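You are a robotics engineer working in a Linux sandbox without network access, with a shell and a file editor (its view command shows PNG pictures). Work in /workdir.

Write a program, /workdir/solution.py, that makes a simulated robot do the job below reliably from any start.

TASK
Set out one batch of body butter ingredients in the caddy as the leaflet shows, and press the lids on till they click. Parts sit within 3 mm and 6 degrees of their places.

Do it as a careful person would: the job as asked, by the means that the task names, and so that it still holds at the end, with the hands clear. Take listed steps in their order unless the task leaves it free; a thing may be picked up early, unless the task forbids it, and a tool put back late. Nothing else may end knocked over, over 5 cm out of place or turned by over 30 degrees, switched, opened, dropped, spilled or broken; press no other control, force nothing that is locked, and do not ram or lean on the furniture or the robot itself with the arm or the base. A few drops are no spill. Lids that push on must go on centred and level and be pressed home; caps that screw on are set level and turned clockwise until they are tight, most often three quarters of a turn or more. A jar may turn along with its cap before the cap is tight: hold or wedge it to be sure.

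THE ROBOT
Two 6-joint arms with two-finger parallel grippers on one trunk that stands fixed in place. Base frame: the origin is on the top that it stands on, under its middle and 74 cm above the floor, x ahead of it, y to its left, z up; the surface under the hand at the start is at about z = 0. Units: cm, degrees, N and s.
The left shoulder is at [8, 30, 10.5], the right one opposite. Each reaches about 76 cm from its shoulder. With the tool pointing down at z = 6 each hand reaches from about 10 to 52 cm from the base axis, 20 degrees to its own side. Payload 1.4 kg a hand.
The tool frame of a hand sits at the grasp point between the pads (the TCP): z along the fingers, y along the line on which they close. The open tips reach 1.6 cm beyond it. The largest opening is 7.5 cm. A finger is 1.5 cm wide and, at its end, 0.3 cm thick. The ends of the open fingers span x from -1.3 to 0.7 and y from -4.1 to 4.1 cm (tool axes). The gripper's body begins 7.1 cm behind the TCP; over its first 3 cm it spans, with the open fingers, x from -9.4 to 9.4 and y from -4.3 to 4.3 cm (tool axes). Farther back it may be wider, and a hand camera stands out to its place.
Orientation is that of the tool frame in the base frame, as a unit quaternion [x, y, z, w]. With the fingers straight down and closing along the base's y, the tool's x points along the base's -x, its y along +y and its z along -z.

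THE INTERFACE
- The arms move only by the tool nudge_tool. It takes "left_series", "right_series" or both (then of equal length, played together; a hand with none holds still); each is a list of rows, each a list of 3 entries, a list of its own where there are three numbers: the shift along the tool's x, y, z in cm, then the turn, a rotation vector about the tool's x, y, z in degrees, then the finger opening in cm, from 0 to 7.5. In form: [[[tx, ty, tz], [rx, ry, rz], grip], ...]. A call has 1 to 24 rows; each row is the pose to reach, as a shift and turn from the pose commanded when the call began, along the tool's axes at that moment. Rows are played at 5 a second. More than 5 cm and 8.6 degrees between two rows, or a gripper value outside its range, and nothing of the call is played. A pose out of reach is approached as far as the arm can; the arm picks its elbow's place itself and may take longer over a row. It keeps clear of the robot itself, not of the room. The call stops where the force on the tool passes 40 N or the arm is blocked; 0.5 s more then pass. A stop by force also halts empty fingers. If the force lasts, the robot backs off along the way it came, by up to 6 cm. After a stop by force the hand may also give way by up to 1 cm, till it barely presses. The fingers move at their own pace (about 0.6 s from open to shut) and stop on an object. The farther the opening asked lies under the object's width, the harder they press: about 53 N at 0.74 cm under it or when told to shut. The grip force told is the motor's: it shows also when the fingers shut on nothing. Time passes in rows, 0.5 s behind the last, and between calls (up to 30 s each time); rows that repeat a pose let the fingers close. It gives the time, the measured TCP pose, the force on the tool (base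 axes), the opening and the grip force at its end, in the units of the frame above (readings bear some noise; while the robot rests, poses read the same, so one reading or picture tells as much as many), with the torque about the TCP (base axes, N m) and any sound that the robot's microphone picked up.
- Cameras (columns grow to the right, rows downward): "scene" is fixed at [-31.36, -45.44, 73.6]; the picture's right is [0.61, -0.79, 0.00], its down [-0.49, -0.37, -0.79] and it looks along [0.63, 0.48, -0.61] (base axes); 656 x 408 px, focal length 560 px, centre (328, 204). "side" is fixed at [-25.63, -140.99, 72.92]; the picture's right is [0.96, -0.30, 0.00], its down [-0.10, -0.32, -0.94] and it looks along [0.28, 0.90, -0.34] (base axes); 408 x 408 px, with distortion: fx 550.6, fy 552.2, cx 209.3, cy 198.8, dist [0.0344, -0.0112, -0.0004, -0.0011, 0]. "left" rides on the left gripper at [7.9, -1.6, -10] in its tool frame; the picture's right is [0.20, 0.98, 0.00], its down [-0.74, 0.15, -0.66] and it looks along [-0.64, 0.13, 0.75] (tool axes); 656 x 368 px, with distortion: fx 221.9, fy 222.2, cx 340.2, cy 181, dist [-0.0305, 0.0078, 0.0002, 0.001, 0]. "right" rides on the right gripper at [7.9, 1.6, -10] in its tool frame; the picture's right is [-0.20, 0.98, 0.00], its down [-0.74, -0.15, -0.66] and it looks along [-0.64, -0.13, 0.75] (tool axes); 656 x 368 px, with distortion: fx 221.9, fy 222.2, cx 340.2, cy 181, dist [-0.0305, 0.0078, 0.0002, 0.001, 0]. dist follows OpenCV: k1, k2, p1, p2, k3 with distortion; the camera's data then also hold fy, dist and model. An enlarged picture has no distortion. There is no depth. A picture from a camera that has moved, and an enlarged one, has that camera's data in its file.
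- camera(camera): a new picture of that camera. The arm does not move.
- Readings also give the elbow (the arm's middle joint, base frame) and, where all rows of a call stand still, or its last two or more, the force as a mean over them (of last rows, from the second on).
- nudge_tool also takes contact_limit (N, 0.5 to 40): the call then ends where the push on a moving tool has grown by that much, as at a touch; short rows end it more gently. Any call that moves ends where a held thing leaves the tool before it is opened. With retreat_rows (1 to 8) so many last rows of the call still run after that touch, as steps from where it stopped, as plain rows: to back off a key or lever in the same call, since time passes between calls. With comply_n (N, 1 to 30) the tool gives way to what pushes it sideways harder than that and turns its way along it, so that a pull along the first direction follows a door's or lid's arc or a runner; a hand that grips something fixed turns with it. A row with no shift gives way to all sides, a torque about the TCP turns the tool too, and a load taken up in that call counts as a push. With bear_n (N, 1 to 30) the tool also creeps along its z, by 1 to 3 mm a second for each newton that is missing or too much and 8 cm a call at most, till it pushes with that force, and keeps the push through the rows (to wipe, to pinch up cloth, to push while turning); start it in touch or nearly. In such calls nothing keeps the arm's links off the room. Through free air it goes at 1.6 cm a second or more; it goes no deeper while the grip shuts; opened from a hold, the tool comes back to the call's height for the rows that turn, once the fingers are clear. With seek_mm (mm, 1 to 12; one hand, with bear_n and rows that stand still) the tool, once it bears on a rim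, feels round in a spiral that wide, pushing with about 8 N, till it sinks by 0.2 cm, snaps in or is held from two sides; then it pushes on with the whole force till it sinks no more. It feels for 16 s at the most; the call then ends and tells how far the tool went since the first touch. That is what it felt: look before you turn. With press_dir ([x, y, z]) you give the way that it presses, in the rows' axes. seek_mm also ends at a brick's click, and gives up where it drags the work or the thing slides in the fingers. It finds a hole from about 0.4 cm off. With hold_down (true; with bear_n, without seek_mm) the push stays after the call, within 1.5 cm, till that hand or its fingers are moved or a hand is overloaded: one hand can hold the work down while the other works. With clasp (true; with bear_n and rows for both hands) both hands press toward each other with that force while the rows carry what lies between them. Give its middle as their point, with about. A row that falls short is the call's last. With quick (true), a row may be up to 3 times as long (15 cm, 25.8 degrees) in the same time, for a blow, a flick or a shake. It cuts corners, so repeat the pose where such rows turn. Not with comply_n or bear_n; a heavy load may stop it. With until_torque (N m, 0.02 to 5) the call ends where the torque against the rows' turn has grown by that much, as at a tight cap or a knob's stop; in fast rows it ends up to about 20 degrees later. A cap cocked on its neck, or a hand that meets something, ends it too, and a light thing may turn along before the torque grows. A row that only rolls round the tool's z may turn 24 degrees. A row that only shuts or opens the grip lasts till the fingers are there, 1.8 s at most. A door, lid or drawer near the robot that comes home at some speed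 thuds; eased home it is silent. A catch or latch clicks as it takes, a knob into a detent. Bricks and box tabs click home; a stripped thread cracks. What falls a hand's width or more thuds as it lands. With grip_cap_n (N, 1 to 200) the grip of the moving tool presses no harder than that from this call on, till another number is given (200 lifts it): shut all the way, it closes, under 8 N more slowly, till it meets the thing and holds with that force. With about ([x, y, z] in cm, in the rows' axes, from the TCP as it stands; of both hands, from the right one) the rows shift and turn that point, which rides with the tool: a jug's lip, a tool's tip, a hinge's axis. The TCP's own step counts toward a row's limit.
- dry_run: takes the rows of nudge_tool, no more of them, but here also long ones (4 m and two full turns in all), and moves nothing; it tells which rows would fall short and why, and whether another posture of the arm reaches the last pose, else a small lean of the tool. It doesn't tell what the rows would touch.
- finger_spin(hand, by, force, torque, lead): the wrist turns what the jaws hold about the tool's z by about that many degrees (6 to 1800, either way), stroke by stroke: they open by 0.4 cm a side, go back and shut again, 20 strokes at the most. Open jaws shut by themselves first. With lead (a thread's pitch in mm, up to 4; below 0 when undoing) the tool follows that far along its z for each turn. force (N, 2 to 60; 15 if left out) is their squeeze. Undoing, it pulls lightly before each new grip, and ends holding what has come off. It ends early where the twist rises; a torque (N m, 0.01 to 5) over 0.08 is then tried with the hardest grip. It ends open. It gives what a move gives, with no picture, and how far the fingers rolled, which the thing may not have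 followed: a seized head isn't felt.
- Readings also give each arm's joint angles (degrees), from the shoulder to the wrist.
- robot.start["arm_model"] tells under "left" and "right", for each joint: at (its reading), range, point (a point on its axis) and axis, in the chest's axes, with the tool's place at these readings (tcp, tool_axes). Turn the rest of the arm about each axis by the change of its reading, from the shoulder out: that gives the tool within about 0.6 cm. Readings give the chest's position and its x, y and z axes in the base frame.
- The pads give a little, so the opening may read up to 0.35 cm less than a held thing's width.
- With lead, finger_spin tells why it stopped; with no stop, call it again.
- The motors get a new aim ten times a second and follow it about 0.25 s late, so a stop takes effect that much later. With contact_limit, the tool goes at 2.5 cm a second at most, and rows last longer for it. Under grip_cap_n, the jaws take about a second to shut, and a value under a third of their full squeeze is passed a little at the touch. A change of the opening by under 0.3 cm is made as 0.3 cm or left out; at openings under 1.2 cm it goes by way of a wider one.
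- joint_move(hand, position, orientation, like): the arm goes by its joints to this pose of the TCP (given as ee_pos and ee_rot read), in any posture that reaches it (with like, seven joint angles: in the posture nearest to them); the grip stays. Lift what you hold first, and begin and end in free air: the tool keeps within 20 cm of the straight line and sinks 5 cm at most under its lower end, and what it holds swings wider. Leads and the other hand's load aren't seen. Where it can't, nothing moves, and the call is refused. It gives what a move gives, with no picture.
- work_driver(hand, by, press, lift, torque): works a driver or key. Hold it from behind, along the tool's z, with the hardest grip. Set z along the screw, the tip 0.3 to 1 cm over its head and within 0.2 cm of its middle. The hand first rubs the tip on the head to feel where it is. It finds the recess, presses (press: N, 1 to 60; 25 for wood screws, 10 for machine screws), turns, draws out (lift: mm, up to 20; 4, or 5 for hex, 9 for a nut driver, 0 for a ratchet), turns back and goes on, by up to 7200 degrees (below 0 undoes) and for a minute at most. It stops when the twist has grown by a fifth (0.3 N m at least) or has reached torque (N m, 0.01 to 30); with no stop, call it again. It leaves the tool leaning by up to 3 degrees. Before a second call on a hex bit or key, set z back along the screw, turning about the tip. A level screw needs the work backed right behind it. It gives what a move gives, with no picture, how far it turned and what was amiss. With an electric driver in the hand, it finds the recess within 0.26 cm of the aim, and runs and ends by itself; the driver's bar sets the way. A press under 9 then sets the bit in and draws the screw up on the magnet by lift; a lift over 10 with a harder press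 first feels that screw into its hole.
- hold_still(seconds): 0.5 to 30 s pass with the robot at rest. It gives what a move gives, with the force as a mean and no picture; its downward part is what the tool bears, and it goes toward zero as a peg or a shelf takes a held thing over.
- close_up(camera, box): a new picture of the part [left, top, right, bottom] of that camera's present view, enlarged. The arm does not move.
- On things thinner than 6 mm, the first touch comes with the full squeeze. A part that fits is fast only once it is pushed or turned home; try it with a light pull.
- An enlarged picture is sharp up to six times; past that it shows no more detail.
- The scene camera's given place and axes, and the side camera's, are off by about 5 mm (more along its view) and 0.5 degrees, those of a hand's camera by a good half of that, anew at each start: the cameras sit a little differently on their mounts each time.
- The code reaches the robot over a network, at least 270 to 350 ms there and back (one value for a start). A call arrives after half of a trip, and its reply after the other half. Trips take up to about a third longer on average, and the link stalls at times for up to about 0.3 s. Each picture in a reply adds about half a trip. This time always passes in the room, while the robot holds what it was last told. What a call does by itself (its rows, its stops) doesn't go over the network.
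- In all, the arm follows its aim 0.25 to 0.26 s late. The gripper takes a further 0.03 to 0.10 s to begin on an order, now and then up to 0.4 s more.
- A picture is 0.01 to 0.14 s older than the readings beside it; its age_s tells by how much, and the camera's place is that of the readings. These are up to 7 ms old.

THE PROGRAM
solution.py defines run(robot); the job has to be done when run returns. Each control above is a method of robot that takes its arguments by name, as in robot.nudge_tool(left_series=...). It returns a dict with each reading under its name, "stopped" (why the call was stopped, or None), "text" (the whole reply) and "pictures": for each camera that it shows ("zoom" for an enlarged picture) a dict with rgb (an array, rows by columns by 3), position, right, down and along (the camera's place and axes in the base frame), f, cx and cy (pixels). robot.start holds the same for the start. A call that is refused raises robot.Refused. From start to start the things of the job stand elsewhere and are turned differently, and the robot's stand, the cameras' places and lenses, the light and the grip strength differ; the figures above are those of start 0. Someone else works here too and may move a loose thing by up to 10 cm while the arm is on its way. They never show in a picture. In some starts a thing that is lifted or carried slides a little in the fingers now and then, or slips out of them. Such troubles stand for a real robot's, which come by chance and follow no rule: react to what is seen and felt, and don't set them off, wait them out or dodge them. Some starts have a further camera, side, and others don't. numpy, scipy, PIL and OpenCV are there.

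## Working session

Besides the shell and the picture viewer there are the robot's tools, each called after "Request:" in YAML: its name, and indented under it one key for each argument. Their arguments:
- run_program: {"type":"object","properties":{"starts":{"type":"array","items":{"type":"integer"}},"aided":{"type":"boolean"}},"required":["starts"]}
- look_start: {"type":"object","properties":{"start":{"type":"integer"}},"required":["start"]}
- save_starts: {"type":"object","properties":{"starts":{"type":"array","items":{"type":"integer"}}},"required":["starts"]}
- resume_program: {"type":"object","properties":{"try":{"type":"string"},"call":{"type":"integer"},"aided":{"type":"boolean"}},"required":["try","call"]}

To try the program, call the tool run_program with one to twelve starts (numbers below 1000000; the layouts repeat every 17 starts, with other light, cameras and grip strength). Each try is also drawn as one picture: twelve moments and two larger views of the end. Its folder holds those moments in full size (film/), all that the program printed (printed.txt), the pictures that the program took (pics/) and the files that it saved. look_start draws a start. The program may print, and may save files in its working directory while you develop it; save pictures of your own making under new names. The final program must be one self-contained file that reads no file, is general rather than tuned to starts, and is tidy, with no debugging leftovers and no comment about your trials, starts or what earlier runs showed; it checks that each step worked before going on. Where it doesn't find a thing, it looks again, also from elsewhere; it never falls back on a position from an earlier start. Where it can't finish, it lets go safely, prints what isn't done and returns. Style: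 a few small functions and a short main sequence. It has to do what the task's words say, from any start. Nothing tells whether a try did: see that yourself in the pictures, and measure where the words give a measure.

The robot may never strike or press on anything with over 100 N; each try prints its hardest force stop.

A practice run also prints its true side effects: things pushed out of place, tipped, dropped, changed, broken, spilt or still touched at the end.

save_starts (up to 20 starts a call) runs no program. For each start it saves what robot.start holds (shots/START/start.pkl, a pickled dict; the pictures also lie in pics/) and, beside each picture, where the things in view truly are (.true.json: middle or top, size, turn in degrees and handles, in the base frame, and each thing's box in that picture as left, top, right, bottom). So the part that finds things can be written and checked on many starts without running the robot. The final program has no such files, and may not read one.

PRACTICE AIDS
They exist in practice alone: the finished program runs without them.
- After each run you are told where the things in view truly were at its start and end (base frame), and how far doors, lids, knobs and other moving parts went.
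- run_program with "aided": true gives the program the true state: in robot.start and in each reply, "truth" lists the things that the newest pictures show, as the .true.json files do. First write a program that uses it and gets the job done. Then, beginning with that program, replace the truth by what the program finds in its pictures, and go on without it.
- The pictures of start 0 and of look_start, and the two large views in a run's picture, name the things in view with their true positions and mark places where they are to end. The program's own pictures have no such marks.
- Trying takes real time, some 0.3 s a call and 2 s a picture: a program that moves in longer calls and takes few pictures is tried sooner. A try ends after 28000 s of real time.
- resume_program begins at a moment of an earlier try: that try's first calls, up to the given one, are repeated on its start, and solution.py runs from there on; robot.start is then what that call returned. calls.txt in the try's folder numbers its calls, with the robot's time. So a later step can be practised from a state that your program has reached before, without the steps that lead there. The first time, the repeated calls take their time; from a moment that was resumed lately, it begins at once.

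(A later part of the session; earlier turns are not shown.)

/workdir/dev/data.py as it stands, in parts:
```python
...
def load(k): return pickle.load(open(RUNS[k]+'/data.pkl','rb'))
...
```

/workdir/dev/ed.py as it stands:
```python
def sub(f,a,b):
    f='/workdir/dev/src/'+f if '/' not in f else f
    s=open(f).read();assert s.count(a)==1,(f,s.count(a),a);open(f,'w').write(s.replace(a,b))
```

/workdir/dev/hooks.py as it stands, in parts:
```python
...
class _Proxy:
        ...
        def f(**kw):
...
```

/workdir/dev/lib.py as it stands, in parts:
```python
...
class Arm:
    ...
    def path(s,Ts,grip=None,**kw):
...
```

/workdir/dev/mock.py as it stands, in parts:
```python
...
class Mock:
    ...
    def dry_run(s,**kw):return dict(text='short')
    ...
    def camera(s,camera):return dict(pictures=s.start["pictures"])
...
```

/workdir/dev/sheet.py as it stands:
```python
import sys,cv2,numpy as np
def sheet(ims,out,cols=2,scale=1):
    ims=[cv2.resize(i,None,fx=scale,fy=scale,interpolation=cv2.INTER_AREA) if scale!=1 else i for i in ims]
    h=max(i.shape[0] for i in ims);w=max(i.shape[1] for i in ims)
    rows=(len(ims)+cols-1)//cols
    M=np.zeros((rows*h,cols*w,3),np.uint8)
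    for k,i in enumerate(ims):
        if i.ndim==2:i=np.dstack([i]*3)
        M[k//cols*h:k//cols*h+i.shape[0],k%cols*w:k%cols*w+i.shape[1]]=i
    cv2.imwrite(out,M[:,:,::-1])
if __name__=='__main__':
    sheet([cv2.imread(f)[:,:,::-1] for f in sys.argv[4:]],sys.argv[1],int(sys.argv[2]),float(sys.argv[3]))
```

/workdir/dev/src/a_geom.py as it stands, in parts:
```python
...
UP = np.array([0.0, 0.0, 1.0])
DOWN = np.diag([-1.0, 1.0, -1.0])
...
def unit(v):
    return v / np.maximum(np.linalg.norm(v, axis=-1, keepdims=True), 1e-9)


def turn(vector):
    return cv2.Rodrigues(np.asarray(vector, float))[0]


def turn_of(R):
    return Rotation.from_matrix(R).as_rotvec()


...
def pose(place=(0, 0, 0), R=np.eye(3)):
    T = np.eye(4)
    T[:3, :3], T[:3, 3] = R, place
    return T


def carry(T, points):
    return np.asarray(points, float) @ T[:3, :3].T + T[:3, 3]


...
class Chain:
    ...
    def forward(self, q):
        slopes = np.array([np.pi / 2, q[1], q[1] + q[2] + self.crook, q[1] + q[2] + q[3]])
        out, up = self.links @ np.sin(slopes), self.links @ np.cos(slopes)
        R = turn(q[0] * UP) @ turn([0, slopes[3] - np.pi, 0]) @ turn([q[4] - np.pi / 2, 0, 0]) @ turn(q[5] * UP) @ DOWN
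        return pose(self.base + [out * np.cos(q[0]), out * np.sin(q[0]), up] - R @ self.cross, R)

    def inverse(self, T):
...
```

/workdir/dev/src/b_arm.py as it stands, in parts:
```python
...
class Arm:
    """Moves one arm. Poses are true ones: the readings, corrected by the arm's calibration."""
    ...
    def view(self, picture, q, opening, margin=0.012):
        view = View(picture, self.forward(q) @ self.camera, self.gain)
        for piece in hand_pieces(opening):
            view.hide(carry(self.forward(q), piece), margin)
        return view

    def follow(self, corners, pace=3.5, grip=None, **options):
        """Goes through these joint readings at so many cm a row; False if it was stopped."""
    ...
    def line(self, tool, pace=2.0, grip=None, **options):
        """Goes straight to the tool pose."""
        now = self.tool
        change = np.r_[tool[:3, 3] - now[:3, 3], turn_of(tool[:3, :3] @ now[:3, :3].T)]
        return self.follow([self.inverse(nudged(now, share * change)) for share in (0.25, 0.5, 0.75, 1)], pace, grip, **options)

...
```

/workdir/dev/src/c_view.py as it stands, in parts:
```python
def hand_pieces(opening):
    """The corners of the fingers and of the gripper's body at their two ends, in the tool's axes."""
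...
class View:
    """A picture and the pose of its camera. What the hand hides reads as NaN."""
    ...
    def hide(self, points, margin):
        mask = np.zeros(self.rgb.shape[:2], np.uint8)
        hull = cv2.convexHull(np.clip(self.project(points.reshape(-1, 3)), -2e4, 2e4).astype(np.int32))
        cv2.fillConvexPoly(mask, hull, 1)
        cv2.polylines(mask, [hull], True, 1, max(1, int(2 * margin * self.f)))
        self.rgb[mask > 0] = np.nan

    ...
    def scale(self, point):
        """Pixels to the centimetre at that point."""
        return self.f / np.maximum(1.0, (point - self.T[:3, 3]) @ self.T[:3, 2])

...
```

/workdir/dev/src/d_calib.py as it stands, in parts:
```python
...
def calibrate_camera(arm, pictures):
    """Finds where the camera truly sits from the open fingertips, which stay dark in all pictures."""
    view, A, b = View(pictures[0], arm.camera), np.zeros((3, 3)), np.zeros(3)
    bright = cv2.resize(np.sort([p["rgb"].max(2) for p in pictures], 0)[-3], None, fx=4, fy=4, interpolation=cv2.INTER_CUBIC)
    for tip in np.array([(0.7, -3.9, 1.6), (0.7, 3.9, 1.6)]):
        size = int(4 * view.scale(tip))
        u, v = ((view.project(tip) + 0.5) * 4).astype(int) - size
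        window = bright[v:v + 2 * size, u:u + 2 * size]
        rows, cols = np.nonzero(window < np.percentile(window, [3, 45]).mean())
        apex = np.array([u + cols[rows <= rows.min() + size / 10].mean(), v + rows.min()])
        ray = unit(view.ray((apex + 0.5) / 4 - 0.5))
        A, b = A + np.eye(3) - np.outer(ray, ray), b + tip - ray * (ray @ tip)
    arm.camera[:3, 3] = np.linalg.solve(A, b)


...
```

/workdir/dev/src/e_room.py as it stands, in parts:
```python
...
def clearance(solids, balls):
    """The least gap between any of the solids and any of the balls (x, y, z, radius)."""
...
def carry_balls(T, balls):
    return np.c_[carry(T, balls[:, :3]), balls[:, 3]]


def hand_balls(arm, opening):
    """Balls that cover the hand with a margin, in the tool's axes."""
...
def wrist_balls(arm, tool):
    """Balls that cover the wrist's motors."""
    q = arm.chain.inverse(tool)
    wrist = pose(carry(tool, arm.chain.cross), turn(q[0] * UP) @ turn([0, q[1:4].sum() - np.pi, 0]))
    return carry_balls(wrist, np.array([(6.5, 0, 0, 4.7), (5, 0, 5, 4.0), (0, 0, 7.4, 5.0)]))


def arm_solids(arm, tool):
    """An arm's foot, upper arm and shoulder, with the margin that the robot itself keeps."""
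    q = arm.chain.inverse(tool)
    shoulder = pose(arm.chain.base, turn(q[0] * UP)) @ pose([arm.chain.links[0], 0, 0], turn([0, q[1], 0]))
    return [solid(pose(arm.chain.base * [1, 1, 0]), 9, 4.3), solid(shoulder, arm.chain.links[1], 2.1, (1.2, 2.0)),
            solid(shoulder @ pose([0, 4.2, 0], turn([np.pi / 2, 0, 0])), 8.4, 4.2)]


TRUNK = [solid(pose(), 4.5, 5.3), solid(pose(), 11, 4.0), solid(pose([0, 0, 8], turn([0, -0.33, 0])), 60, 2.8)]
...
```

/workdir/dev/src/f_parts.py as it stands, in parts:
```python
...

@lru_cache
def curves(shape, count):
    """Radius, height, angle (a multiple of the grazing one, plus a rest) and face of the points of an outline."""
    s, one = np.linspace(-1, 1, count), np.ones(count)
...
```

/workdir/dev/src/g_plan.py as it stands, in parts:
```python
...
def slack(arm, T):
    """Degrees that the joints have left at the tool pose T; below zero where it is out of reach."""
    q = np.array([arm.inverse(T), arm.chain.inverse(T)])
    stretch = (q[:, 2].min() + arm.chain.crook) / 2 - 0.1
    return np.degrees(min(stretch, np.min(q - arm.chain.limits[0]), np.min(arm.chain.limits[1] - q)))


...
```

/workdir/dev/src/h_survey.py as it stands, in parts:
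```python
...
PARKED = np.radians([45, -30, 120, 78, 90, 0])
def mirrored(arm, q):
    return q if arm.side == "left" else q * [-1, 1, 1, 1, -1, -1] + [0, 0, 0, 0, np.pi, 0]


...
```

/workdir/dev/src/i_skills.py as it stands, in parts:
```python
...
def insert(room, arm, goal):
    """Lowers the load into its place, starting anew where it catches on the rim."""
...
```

View /workdir/runs/016_start140/film.png

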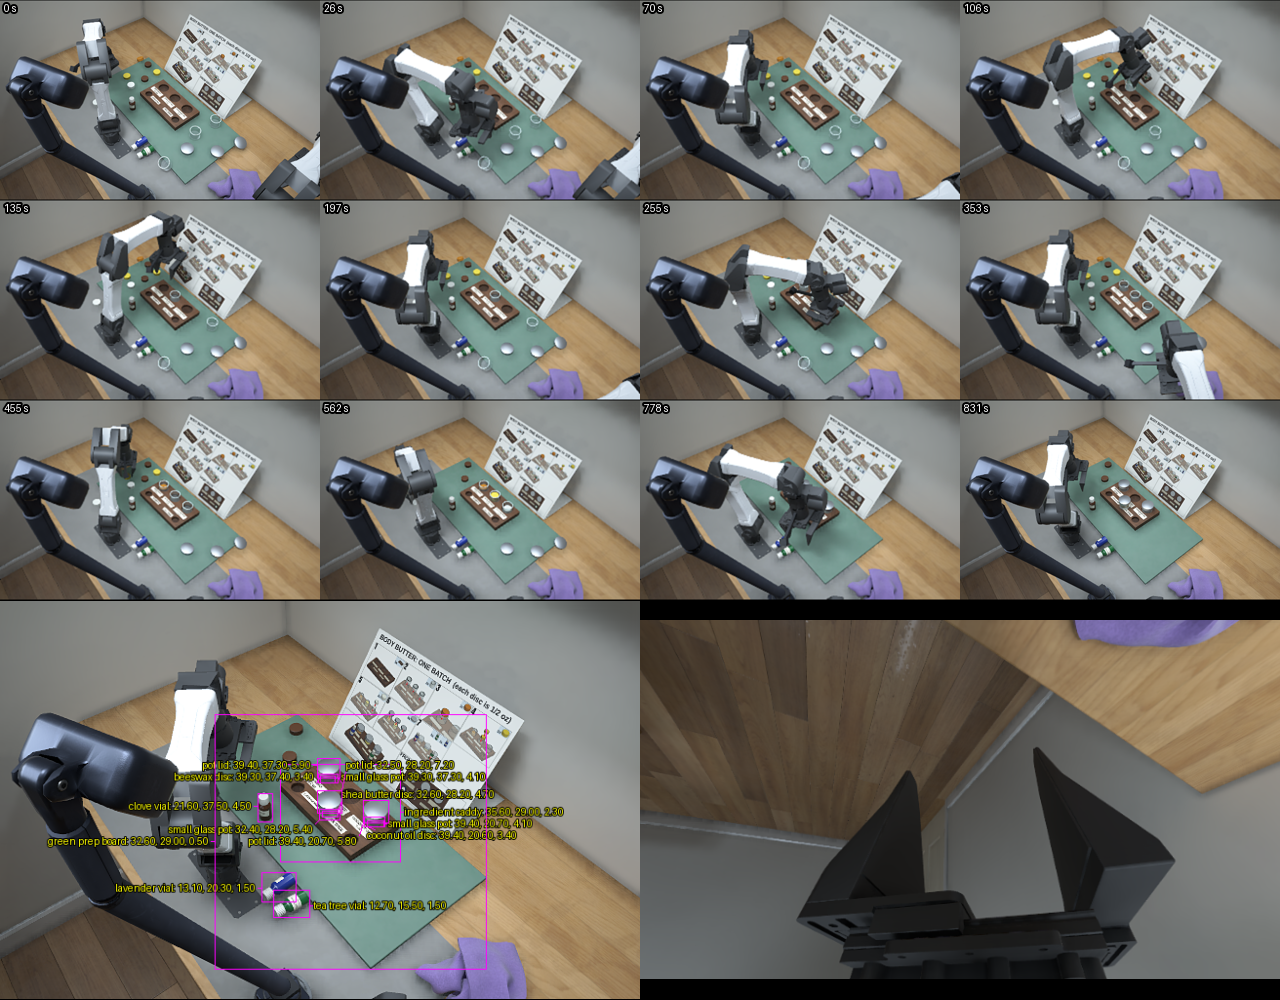

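```bash
cd /workdir/runs; sed -n 2,12p 016_start146/log.txt | cut -c1-200; python - <<'E'
import pickle,numpy as np
np.set_printoptions(suppress=True,precision=2,linewidth=200)
R=pickle.load(open('016_start146/rec.pkl','rb'))
for r in R:
    if r['what']=='survey':print([(np.degrees(a[0]),a[1],a[2][:3,3]) for a in r['arms']]);break
E
sed -n 40,48p 016_start146/calls.txt; for s in 137 138 139; do echo == $s; grep -B7 -A3 -E 'left the tool|did not come' 016_start$s/log.txt | grep -v -E 'caddy share' | cut -c1-420 | head -24; done
```

```text
[36 72s] PLAN pot [ 43.22 -16.23   2.92] right lean 20 cost 0.9 -> [0.  3.6 0.6]
[38 88s]    sight/pick pot 0.67 [ 42.47 -15.88   3.07] moved [-0.75  0.34  0.16] 0deg err [-0.13 -0.38  0.17] tilt 0/0
[40 93s]   lower done [ 42.29 -15.86   7.46] open 6.21 0.17258413194049993
[41 93s]    sight/pick pot 0.69 [ 42.51 -15.77   3.12] moved [0.04 0.12 0.05] 0deg err [-0.09 -0.27  0.22] tilt 0/0
[42 96s]   lower done [ 42.11 -15.91   4.74] open 6.21 0.2542726196005042
[45 103s] TROUBLE the pot did not come along
[47 106s]   let_go done [ 42.4  -15.81   8.94] open 5.57 
[84 180s] survey caddy [35.64  3.73] cocoa butter 0.56 [44.4 31.2  1.8] 0; beeswax 0.52 [29.6 23.9  1.8] 1; cocoa butter 0.49 [37.  23.9  1.8] 1; shea butter 0.48 [44.3 23.7  1.9] 4; shea butter 0.48 
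[84 180s] PLAN pot [ 25.42 -27.09   2.94] right lean 10 cost 0.9 -> [8.2 3.6 0.6]
[86 193s]    sight/pick pot 0.68 [ 25.45 -26.95   2.92] moved [ 0.03  0.15 -0.02] 1deg err [ 0.15 -0.85  0.02] tilt 1/0
[88 197s]   lower done [ 25.3  -26.82   7.37] open 6.18 0.06871145685259794
[(array([-0.1 , -0.12,  0.01,  1.42, -0.4 ,  0.24]), array([ 0.83, -0.  , -0.11]), array([ 7.65, -1.63, -9.77])), (array([ 1.42, -0.7 , -0.03,  3.54, -1.79, -1.28]), array([ 1.26, -0.19, -2.44]), array([  7.66,   1.4 , -11.57]))]
40 92.6 s nudge_tool
41 92.9 s close_up
42 95.5 s nudge_tool
43 96.7 s nudge_tool
44 98.0 s nudge_tool
45 102.8 s nudge_tool
46 104.4 s nudge_tool
47 106.0 s nudge_tool
48 109.7 s nudge_tool
== 137
[209 318s]    sight/sits_right shea butter 0.77 [39.15 -1.02  3.53] moved [0.03 0.28 0.09] 1deg err [ 0.05 -0.22  0.13] tilt 1/0
[210 318s]    sight/sits_right pot 0.58 [39.16 -1.18  4.3 ] moved [0.03 0.1  0.11] 1deg err [ 0.06 -0.18  0.2 ] tilt 1/0
[210 318s] PLAN shea butter [44.19 19.09  1.83] left lean 20 cost 1.1 -> [0.   3.6  1.35]
[212 322s]    sight/pick shea butter 0.83 [44.27 19.13  1.71] moved [ 0.09  0.03 -0.12] 3deg err [ 0.17  0.13 -0.09] tilt 0/0
[214 327s]   lower done [43.89 19.31  5.76] open 5.21 0.11191537167800471
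[215 327s]    sight/pick shea butter 0.83 [44.24 19.    1.63] moved [-0.03 -0.12 -0.13] 0deg err [ 0.14  0.   -0.17] tilt 1/0
[216 330s]   lower done [43.85 19.16  2.99] open 5.21 0.16927452316189986
[217 334s] TROUBLE the shea butter did not come along
[219 337s]   let_go done [43.71 19.22  6.45] open 4.62 
[256 412s] survey caddy [35.66 -1.01] coconut oil 0.58 [15.5 18.5  1.4] 20; tea tree 0.53 [25.4  0.   4.6] 1; cocoa butter 0.52 [36.6 19.   1.8] 3; shea butter 0.48 [41.3 20.2  1.8] 1; clove 0.46 [21.7  7.4  4.6] 1; cocoa butter 0.45 [43.9 26.5  1.9] 3; lid 0.43 [ 39.4 -31.2   1.7] 0; lid 0.42 [ 24.6 -31.4   1.7] 2; lavender 0.42 [ 17.3 -12.8   4.5] 0; coconut oil 0.42 [36.5 28.1  1.8] 0; lid 0.37 [ 49.1 -31.1   1.5]
[256 412s] PLAN shea butter [41.32 20.24  1.77] left lean 20 cost 1.2 -> [0.   3.6  1.35]
[258 425s]    sight/pick shea butter 0.84 [41.44 20.12  1.64] moved [ 0.13 -0.12 -0.13] 1deg err [ 0.04 -0.08 -0.16] tilt 0/0
[260 430s]   lower done [41.18 20.11  5.79] open 5.3 0.07879596664166032
[261 430s]    sight/pick shea butter 0.84 [41.41 20.08  1.66] moved [-0.03 -0.04 -0.1 ] 0deg err [ 0.01 -0.12 -0.14] tilt 0/0
[262 433s]   lower done [41.05 20.17  2.94] open 5.3 0.23168212281669817
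[266 440s]   ! nudge_tool {} stopped: stopped in row 4 (left hand): the held thing left the tool; the commanded pose is now the measured one [] [-0.9, 0.3, -0.5] [41.34, 20.12, 7.32] 2.2
[266 440s] TROUBLE the shea butter did not come along
[268 443s]   let_go done [41.46 20.16 10.95] open 4.62 
[305 515s] survey caddy [35.74 -1.02] coconut oil 0.62 [15.5 18.5  1.4] 23; clove 0.62 [21.7  7.4  4.6] 0; tea tree 0.60 [25.5 -0.   4.6] 0; lid 0.47 [ 24.6 -31.4   1.7] 1; cocoa butter 0.46 [44.2 26.6  1.8] 2; cocoa butter 0.45 [36.8 19.1  1.8] 0; lid 0.45 [ 39.4 -31.2   1.8] 2; coconut oil 0.44 [36.7 28.3  1.9] 4; lavender 0.43 [ 17.4 -12.8   4.5] 1; shea butter 0.41 [41.4 20.4  1.8] 3; lid 0.38 [ 49.2 -31.2   1.5]
[305 515s] PLAN shea butter [41.36 20.4   1.85] left lean 30 cost 3.4 -> [0.   3.6  1.35]
== 138
[36 75s] PLAN pot [ 42.67 -20.62   2.97] right lean 10 cost 0.8 -> [8.2 3.6 0.6]
[38 91s]    sight/pick pot 0.70 [ 42.53 -20.32   2.95] moved [-0.14  0.3  -0.02] 1deg err [-0.07  0.18  0.05] tilt 0/0
[40 96s]   lower done [ 42.31 -20.16   7.37] open 6.19 0.1688074482464706
[41 96s]    sight/pick pot 0.71 [ 42.53 -20.22   2.97] moved [-0.    0.11  0.01] 0deg err [-0.07  0.28  0.07] tilt 0/0
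[42 99s]   lower done [ 42.2  -20.26   4.92] open 6.19 0.17998855018953505
[45 103s]    sight/see_load pot 0.49 [ 42.61 -20.08   6.64] moved [ 0.06 -0.   -0.03] 0deg err [-0.09  0.32  0.04] tilt 1/1
[45 103s]   pick done [ 42.25 -20.1    8.61] open 4.46 
[46 105s]   ! nudge_tool {} stopped: stopped in row 5 (right hand): the held thing left the tool; the commanded pose is now the measured one ['heard: thud'] [-0.4, 0.9, -0.4] [40.41, -15.25, 15.84] 2.92
[46 105s] TROUBLE the arm was stopped on its way
[48 108s]   ! nudge_tool {} stopped:  ['right hand out of reach, approached as far as the arm can: row 2 (row 2: joint 4 at its end (1 is at the shoulder); short by 0.8 cm and 0.0 degrees)'] [-1.3, -1.1, -1.5] [40.41, -15.22, 17.69] 5.62
[48 108s]   let_go done [ 40.29 -14.75  18.02] open 5.62 
== 139
[222 410s]   let_go done [ 26.93 -22.03   6.93] open 4.62 
[259 486s] survey caddy [36.78  1.33] shea butter 0.55 [ 27.1 -22.1   1.9] 6; cocoa butter 0.48 [44.3 26.4  1.8] 2; cocoa butter 0.48 [36.6 19.   1.8] 2; lid 0.45 [ 35.4 -29.4   1.7] 1; lid 0.44 [ 44.5 -27.7   1.7] 1; lid 0.44 [ 17.4 -21.9   1.8] 4; shea butter 0.43 [30.2 32.5  1.6] 32; clove 0.42 [21.6  7.6  4.6] 1; coconut oil 0.39 [18.6 21.7  2.1] 12; tea tree 0.38 [23.  -2.   4.5] 0; coconut oil 0.37 [29.1 22.1  
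[259 486s] PLAN shea butter [ 27.13 -22.07   1.93] right lean 20 cost 1.1 -> [-0.    3.55 -0.15]
[261 499s]    sight/pick shea butter 0.81 [ 27.29 -21.99   1.71] moved [ 0.16  0.08 -0.22] 6deg err [-0.01  0.01 -0.09] tilt 0/0
[263 505s]   lower done [ 26.98 -22.08   5.7 ] open 5.12 0.12941992569846084
[264 505s]    sight/pick beeswax 0.78 [ 27.37 -22.03   1.7 ] moved [ 0.08 -0.04 -0.06] 0deg err [ -6.23 -15.23  -1.7 ] tilt 0/0
[265 508s]   lower done [ 26.99 -22.03   3.1 ] open 5.12 0.11945391830242856
[267 514s]   ! nudge_tool {} stopped: stopped in row 3 (right hand): the held thing left the tool; the commanded pose is now the measured one [] [0.1, 1.0, -0.4] [27.12, -21.89, 7.02] 0.0
[267 514s] TROUBLE the shea butter did not come along
[269 517s]   let_go done [ 27.08 -21.91  11.27] open 4.59 
[306 590s] survey caddy [36.74  1.34] shea butter 0.53 [ 27.3 -22.1   1.8] 2; cocoa butter 0.51 [44.2 26.5  1.8] 1; cocoa butter 0.50 [36.6 19.   1.8] 0; coconut oil 0.46 [18.6 21.8  1.8] 1; shea butter 0.45 [30.  32.6  1.6] 30; lid 0.45 [ 44.6 -27.7   1.8] 3; lid 0.44 [ 35.4 -29.4   1.7] 2; coconut oil 0.43 [29.1 22.2  1.8] 3; lid 0.42 [ 17.4 -21.9   1.9] 5; lavender 0.42 [ 17.5 -11.7   4.6] 1; tea tree 0.36 [23.  -
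[306 590s] END real 590s cpu 59s
```

```bash
cd /workdir/runs; grep -E 'survey|PLAN' 016_start138/log.txt | sed -E 's/(cocoa|shea|coconut|beeswax|clove|tea|lavender|lid)[a-z ]* 0\.[0-9]+ \[[^]]*\] [0-9]+;? ?//g' | cut -c1-250; grep -h '!' 016_*/log.txt | grep -o 'row [0-9]*: [^;]*;' | sed 's/row [0-9]*: //' | sort | uniq -c; cd ../dev; cat > runlib.py <<'E'
from core import *
def recs(run): 
    d=glob.glob(f'/workdir/runs/{run}*')[0];R=pickle.load(open(d+'/rec.pkl','rb'))
    for r in R:
        r['dir']=d
        for v in r.get('views',[])+([r['view']] if 'view' in r else []):v['dir']=d
    return R
def pic(v): return dict(rgb=cv2.imread(f"{v['dir']}/pics/{v['n']:03d}_zoom.png")[:,:,::-1].copy(),f=v['f'],cx=v['cx'],cy=v['cy'])
def view_of(v,margin=.012):
    V=View(pic(v),v['T'],v['gain'])
    for piece in hand_pieces(v['opening']):V.hide(carry(v['tool'],piece),margin)
    return V
E
ls ../runs/016_start146/pics | head -20 | tr '\n' ' '; python - <<'E'
from runlib import *
ims=[]
for run in('016_start146','016_start137'):
  S=[r for r in recs(run) if r['what']=='survey'][0]
  for side in('left','right'):
    P=[pic(v) for v in S['views'] if v['side']==side]
    b=np.sort([p['rgb'].max(2) for p in P],0)[-3]
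    ims.append(cv2.resize(np.clip(b[130:230,230:450]*1.5,0,255).astype(np.uint8),None,fx=3,fy=3))
sheet(ims,'/workdir/v/a.png')
E
```

```text
[36 75s] survey caddy [35.52 -0.95] pot 0.46 [ 42.7 -20.6   3. ] 2; pot 0.43 [ 33.5 -20.6   2.9] 1; pot 0.41 [  9.9 -17.7   2. ] 2
[36 75s] PLAN pot [ 42.67 -20.62   2.97] right lean 10 cost 0.8 -> [8.2 3.6 0.6]
[85 185s] survey caddy [35.46 -0.97] pot 0.45 [ 33.5 -20.5   2.9] 1; pot 0.41 [ 42.8 -20.1   2.9] 0; pot 0.40 [ 10.  -17.7   1.9] 1; 
[85 185s] PLAN pot [ 33.5  -20.46   2.93] right lean 10 cost 0.9 -> [8.2 3.6 0.6]
[122 244s] PLAN pot [  9.99 -17.66   1.93] left lean 30 cost 1.4 -> [-8.2  3.6  0.6]
[168 345s] survey caddy [35.42 -0.94] pot 0.41 [ 43.  -20.1   2.9] 1; pot 0.40 [  9.8 -17.8   2. ] 2
[168 345s] PLAN pot [ 42.98 -20.08   2.93] right lean 20 cost 3.0 -> [0.  3.6 0.6]
[204 404s] PLAN pot [  9.81 -17.81   1.99] left lean 20 cost 3.6 -> [-8.2  3.6  0.6]
[259 525s] survey caddy [35.45 -1.  ] pot 0.47 [22.4 -3.6  3.1] 1; 
      3 joint 4 at its end (1 is at the shoulder);
      6 the arm would meet the other arm;
      7 the arm would meet the robot's body;
000_left.json 000_left.png 000_right.json 000_right.png 000_scene.json 000_scene.png 000_side.json 000_side.png 002_zoom.json 002_zoom.png 004_zoom.json 004_zoom.png 007_zoom.json 007_zoom.png 009_zoom.json 009_zoom.png 012_zoom.json 012_zoom.png 014_zoom.json 014_zoom.png [ WARN:0@0.302] global loadsave.cpp:275 findDecoder imread_('/workdir/runs/016_start146/pics/006_zoom.png'): can't open/read file: check file path/integrity
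Traceback (most recent call last):
  File "<stdin>", line 6, in <module>
  File "/workdir/dev/runlib.py", line 8, in pic
    def pic(v): return dict(rgb=cv2.imread(f"{v['dir']}/pics/{v['n']:03d}_zoom.png")[:,:,::-1].copy(),f=v['f'],cx=v['cx'],cy=v['cy'])
                                ~~~~~~~~~~~~~~~~~~~~~~~~~~~~~~~~~~~~~~~~~~~~~~~~~~~~^^^^^^^^^^
TypeError: 'NoneType' object is not subscriptable
```

View /workdir/v/a.png

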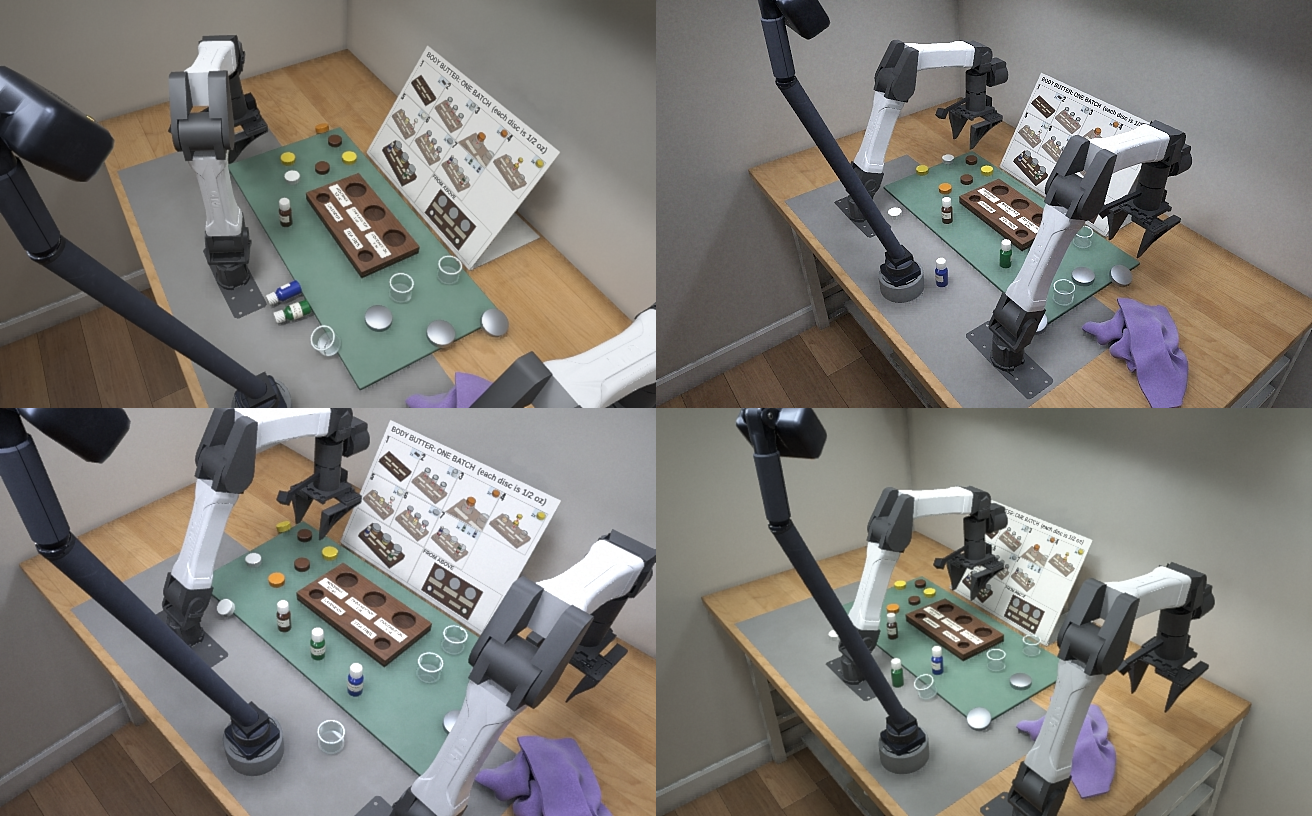

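```bash
cd /workdir/dev; ls ../runs/016_start146/pics/*zoom.png | wc -l; grep -c close_up ../runs/016_start146/calls.txt;  ls ../runs/016_start137/pics/*zoom.png | wc -l; grep -c close_up ../runs/016_start137/calls.txt; python - <<'E'
from ed import sub
sub('/workdir/dev/runlib.py','''def pic(v): return dict(rgb=cv2.imread(f"{v['dir']}/pics/{v['n']:03d}_zoom.png")''','''@lru_cache
def picfiles(d): return dict(zip([int(l.split()[0]) for l in open(d+'/calls.txt') if 'close_up' in l],sorted(glob.glob(d+'/pics/*zoom.png'),key=lambda f:int(f.split('/')[-1].split('_')[0]))))
def pic(v): return dict(rgb=cv2.imread(picfiles(v['dir'])[v['n']])''')
E
python - <<'E'
from runlib import *
ims=[]
for run in('016_start146','016_start137'):
  S=[r for r in recs(run) if r['what']=='survey'][0]
  for side in('left','right'):
    P=[pic(v) for v in S['views'] if v['side']==side]
    b=np.sort([p['rgb'].max(2) for p in P],0)[-3]
    ims.append(cv2.resize(np.clip(b[130:230,230:450]*1.5,0,255).astype(np.uint8),None,fx=3,fy=3))
sheet(ims,'/workdir/v/a.png')
for d in sorted(glob.glob('/workdir/runs/01[56]*')):
    S=[r for r in recs(d.split('/')[-1]) if r['what']=='survey'][0];print(d[-3:],[a[2][:3,3] for a in S['arms']])
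E
```

```text
70
70
228
228
136 [array([ 7.81, -1.43, -9.78]), array([  7.95,   1.49, -10.21])]
137 [array([ 8.36, -1.24, -9.93]), array([ 7.96,  1.56, -9.49])]
138 [array([  8.34,  -1.74, -10.04]), array([ 7.77,  1.48, -9.67])]
139 [array([  8.11,  -1.61, -10.21]), array([  7.99,   1.79, -10.02])]
140 [array([ 8.21, -1.73, -9.79]), array([ 7.3 ,  1.52, -9.48])]
142 [array([  7.95,  -1.85, -10.16]), array([ 8.07,  1.18, -9.83])]
146 [array([ 7.65, -1.63, -9.77]), array([  7.66,   1.4 , -11.57])]
150 [array([ 7.92, -1.82, -9.85]), array([ 8.13,  1.94, -9.66])]
151 [array([  8.05,  -2.02, -10.13]), array([ 7.87,  1.76, -9.54])]
```

View /workdir/v/a.png

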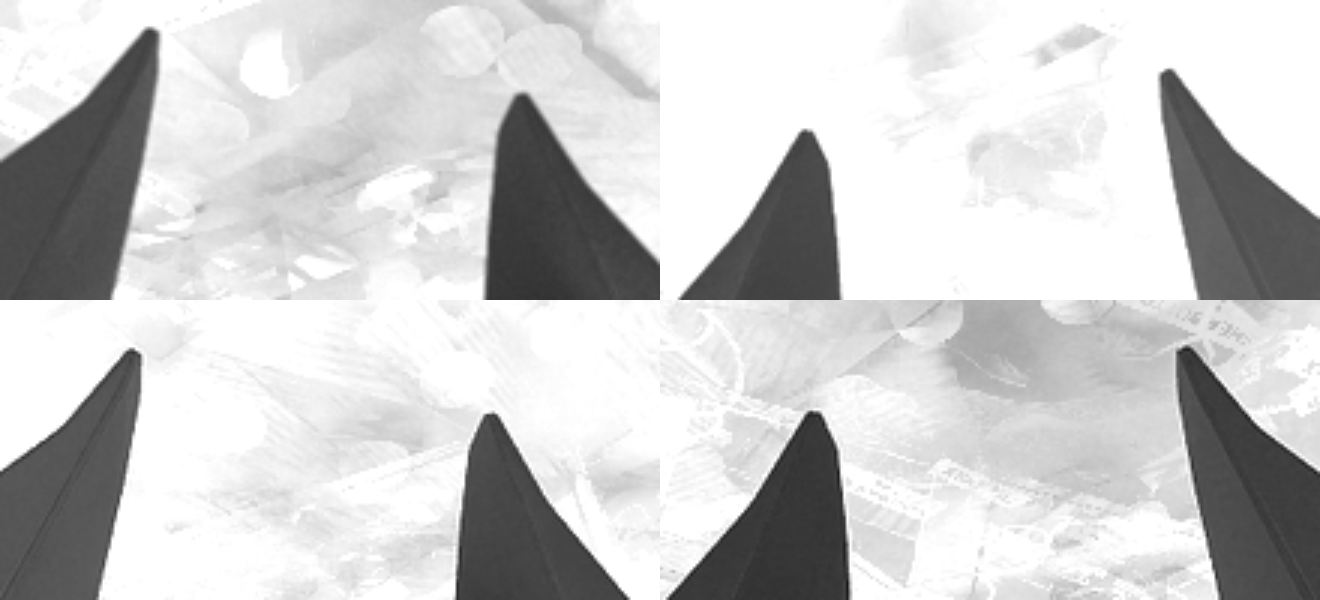

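```bash
cd /workdir/dev; python - <<'E'
from ed import sub
sub('d_calib.py','size = int(4 * view.scale(tip))','size = int(6.5 * view.scale(tip))')
sub('d_calib.py','''        rows, cols = np.nonzero(window < np.percentile(window, [3, 45]).mean())
''','''        blobs = cv2.connectedComponents(np.uint8(window < np.percentile(window, [1, 45]).mean()))[1]
        rows, cols = np.nonzero(blobs == blobs.flat[window.argmin()])
''')
sub('d_calib.py','size / 10]','size / 16]')
E
python - <<'E'
from runlib import *
import types
for d in sorted(glob.glob('/workdir/runs/01[56]*')):
    S=[r for r in recs(d.split('/')[-1]) if r['what']=='survey'][0];o=[]
    for side,a in zip(('left','right'),S['arms']):
        A=types.SimpleNamespace(camera=a[2].copy());A.camera[:3,3]=[7.9,-1.6 if side=='left' else 1.6,-10]
        calibrate_camera(A,[pic(v) for v in S['views'] if v['side']==side]);o.append(A.camera[:3,3]-a[2][:3,3])
    print(d[-3:],o)
E
grep -l dry_run old/*.py ../runs/*/*.py 2>/dev/null | head; for d in ../runs/0*; do c=$(grep -c dry_run $d/calls.txt 2>/dev/null); [ "$c" != "0" ] && echo $d $c $(ls $d | tr '\n' ' '); done; grep -h -m2 'would meet' ../runs/016_start138/log.txt ../runs/016_start151/log.txt | cut -c1-400
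```

```text
136 [array([ 0.  , -0.  ,  0.01]), array([-0.,  0.,  0.])]
137 [array([ 0.,  0., -0.]), array([ 0.  ,  0.  , -0.01])]
138 [array([0., 0., 0.]), array([ 0., -0., -0.])]
139 [array([ 0.,  0., -0.]), array([0., 0., 0.])]
140 [array([-0.  , -0.  ,  0.01]), array([-0.,  0.,  0.])]
142 [array([0., 0., 0.]), array([-0., -0.,  0.])]
146 [array([-0.,  0.,  0.]), array([0.74, 0.5 , 2.04])]
150 [array([ 0.,  0., -0.]), array([-0., -0.,  0.])]
151 [array([-0.,  0.,  0.]), array([-0.,  0.,  0.])]
../runs/003_start0/solution.py
../runs/013_start9/solution.py
../runs/003_start0 1 calls.txt film film.png pics printed.txt solution.py
../runs/013_start9 193 calls.txt data.pkl film film.png pics printed.txt solution.py
[130 264s]   ! nudge_tool {'contact_limit': 10} stopped:  ["left hand out of reach, approached as far as the arm can: row 1 (row 1: the arm would meet the robot's body; short by 0.5 cm and 0.0 degrees)"] [0.1, 0.6, 0.7] [9.36, -18.39, 7.41] 6.19
[216 431s]   ! nudge_tool {} stopped:  ['left hand out of reach, approached as far as the arm can: row 1 (row 1: the arm would meet the other arm; short by 1.0 cm and 0.0 degrees)'] [-0.4, 3.5, -1.6] [9.27, -18.83, 11.26] 4.54
[213 373s]   ! nudge_tool {'contact_limit': 10} stopped:  ["left hand out of reach, approached as far as the arm can: row 5 (row 5: the arm would meet the robot's body; short by 1.6 cm and 5.0 degrees)"] [-0.2, -0.7, 1.0] [15.77, 29.97, 7.88] 5.22
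[254 470s]   ! nudge_tool {'contact_limit': 10} stopped:  ["left hand out of reach, approached as far as the arm can: row 4 (row 4: the arm would meet the robot's body; short by 0.6 cm and 2.0 degrees)"] [0.2, 1.0, 0.6] [15.5, 29.9, 8.76] 5.1
```

```bash
cd /workdir/runs/013_start9; cat solution.py | head -50; python - <<'E'
import pickle
D=pickle.load(open('data.pkl','rb'));print(type(D), D.keys() if isinstance(D,dict) else len(D))
X=D if not isinstance(D,dict) else [v for v in D.values() if isinstance(v,list)][0]
for x in X[:3]+X[100:103]:print(str(x)[-700:])
E
ls ../../dev/old
```

```text
import sys; sys.path.insert(0,'/workdir/dev')
from core import *
def run(robot):
    A=Arm(robot,'left');q0=A.q;q1=A.inverse(pose([24,30,10],DOWN))
    A.play([q0+(q1-q0)*u for u in np.linspace(0,1,10)[1:]]+[q1]);I=np.linalg.inv(A.chain.forward(A.q+A.lag));L=[]
    for lean in (-35,-30,-25,-20,-10,0,15):
      for yaw in (0,30,-30,60,-60,90,-90,110):
        for r in (14,12,11,10,9,8,7):
            T=pose([6+r,30,2.2],turn(np.radians(yaw)*UP)@turn([0,-np.radians(lean),0])@DOWN)
            rows=[[(I@X)[:3,3].tolist(),np.degrees(turn_of((I@X)[:3,:3])).tolist(),6.0] for X in (pose([5,0,3])@T,T)]
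            x=robot.dry_run(left_series=rows);L.append((lean,yaw,r,T,{k:v for k,v in x.items() if k!='pictures'}))
            if 'short' in x['text'] and 'no row' not in x['text'].lower():break
    pickle.dump(L,open('data.pkl','wb'))
<class 'list'> 193
(-35, 0, 14, array([[-0.81915204,  0.        , -0.57357644, 20.        ],
       [ 0.        ,  1.        ,  0.        , 30.        ],
       [ 0.57357644,  0.        , -0.81915204,  2.2       ],
       [ 0.        ,  0.        ,  0.        ,  1.        ]]), {'stopped': None, 'text': 'every row is in reach', 'every row is in reach': ''})
(-35, 0, 12, array([[-0.81915204,  0.        , -0.57357644, 18.        ],
       [ 0.        ,  1.        ,  0.        , 30.        ],
       [ 0.57357644,  0.        , -0.81915204,  2.2       ],
       [ 0.        ,  0.        ,  0.        ,  1.        ]]), {'stopped': None, 'text': 'every row is in reach', 'every row is in reach': ''})
(-35, 0, 11, array([[-0.81915204,  0.        , -0.57357644, 17.        ],
       [ 0.        ,  1.        ,  0.        , 30.        ],
       [ 0.57357644,  0.        , -0.81915204,  2.2       ],
       [ 0.        ,  0.        ,  0.        ,  1.        ]]), {'stopped': None, 'text': 'every row is in reach', 'every row is in reach': ''})
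00000e+01],
       [ 4.22618262e-01,  0.00000000e+00, -9.06307787e-01,
         2.20000000e+00],
       [ 0.00000000e+00,  0.00000000e+00,  0.00000000e+00,
         1.00000000e+00]]), {'stopped': None, 'text': "left hand would fall short: row 2 (row 2: the arm would meet the robot's body; short by 1.6 cm and 0.0 degrees; no clear posture reaches the last pose from here; it does with the tool turned by [-15.0, 0.0, 0.0] degrees about the base axes)", 'left hand would fall short': "row 2 (row 2: the arm would meet the robot's body; short by 1.6 cm and 0.0 degrees; no clear posture reaches the last pose from here; it does with the tool turned by [-15.0, 0.0, 0.0] degrees about the base axes)"})
(-25, -90, 14, array([[-5.54953465e-17,  1.00000000e+00, -2.58779051e-17,
         2.00000000e+01],
       [ 9.06307787e-01,  6.12323400e-17,  4.22618262e-01,
         3.00000000e+01],
       [ 4.22618262e-01,  0.00000000e+00, -9.06307787e-01,
         2.20000000e+00],
       [ 0.00000000e+00,  0.00000000e+00,  0.00000000e+00,
         1.00000000e+00]]), {'stopped': None, 'text': 'every row is in reach', 'every row is in reach': ''})
(-25, -90, 12, array([[-5.54953465e-17,  1.00000000e+00, -2.58779051e-17,
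         1.80000000e+01],
       [ 9.06307787e-01,  6.12323400e-17,  4.22618262e-01,
         3.00000000e+01],
       [ 4.22618262e-01,  0.00000000e+00, -9.06307787e-01,
         2.20000000e+00],
       [ 0.00000000e+00,  0.00000000e+00,  0.00000000e+00,
         1.00000000e+00]]), {'stopped': None, 'text': 'every row is in reach', 'every row is in reach': ''})
src1
t1.py
t10.py
t11.py
t12.py
t13.py
t14.py
t15.py
t16.py
t17.py
t18.py
t19.py
t2.py
t20.py
t21.py
t22.py
t3.py
t4.py
t5.py
t6.py
t7.py
t8.py
t9.py
vis2.py
```

```bash
cd /workdir/dev; cat > dry.py <<'E'
from core import *
import types
def make(seed,N):
    rng=np.random.default_rng(seed)
    st=pickle.load(open('/workdir/shots/0/start.pkl','rb'));A,B=[Arm(types.SimpleNamespace(start=st),s) for s in('left','right')]
    parked=B.forward(mirrored(B,PARKED));S=np.array(arm_solids(B,parked)+TRUNK);out=[]
    def gap(T,op):
        b=carry_balls(T,hand_balls(A,op));return min(clearance(S,np.vstack([b,wrist_balls(A,T)])),clearance(np.array(arm_solids(A,T)),b))
    while len(out)<N:
        own=len(out)%3<2;op=rng.choice([3.5,5.2,6.8]);z=rng.choice([rng.uniform(1.3,5),rng.uniform(2,16)])
        if own:
            a=np.radians(rng.uniform(-110,110));d=np.array([np.cos(a),np.sin(a),0]);p=np.array([8,30,z])+d*rng.uniform(13,22);head=a
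            v=-unit(d+rng.normal(size=3)*[.3,.3,.1])
        else:
            p=np.array([rng.uniform(12,26),rng.uniform(-28,10),z]);head=np.arctan2(p[1]-30,p[0]-8);v=unit(np.array([-1,0,0])+rng.normal(size=3)*[.3,.6,.1])
        R=turn((head+np.radians(rng.uniform(-120,120)))*UP)@turn([np.radians(rng.normal()*6),0,0])@turn([0,-np.radians(rng.uniform(-45,25) if own else rng.uniform(-40,55)),0])@DOWN
        Ts=[pose(p+v*s,R) for s in np.arange(0,15,1.)]
        if slack(A,Ts[0])<2 or gap(Ts[0],op)<3:continue
        g=[gap(T,op) for T in Ts];k=next((i for i,x in enumerate(g) if x<-2.2),None)
        if k is None or min(slack(A,T) for T in Ts[:k+1])<1 or Ts[k][2,3]<1:continue
        j=max(i for i in range(k) if g[i]>=3)
        q=A.inverse(Ts[0]);q0=A.inverse(pose([32,30,12],DOWN));mid=np.r_[q[0],q0[1:]]
        way=[A.forward(x) for x in (*np.linspace(q0,mid,4)[1:],*np.linspace(mid,q,4)[1:])]+[Ts[j],Ts[k]]
        out.append((way,op))
    return out
if __name__=='__main__':
    for s in map(int,sys.argv[1:]):pickle.dump(make(s,450),open(f'/workdir/dev/dry{s}.pkl','wb'))
E
(python dry.py 153 154 & python dry.py 155 156; wait); cat > ../solution.py <<'E'
import sys; sys.path.insert(0,'/workdir/dev')
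from core import *
def run(robot):
    A,B=Arm(robot,'left'),Arm(robot,'right');B.follow([mirrored(B,PARKED)]);A.line(pose([32,30,12],DOWN))
    I=np.linalg.inv(A.chain.forward(A.q+A.lag));L=[]
    for way,op in pickle.load(open(f'/workdir/dev/dry{os.getcwd()[-3:]}.pkl','rb')):
        rows=[[(I@X)[:3,3].tolist(),np.degrees(turn_of((I@X)[:3,:3])).tolist(),float(op)] for X in way]
        try:L.append((way,op,robot.dry_run(left_series=rows)['text']))
        except robot.Refused as e:L.append((way,op,'REF '+str(e)))
    pickle.dump((robot.start['arm_model'],B.q,L),open('data.pkl','wb'))
E
```

```text
(no output)
```

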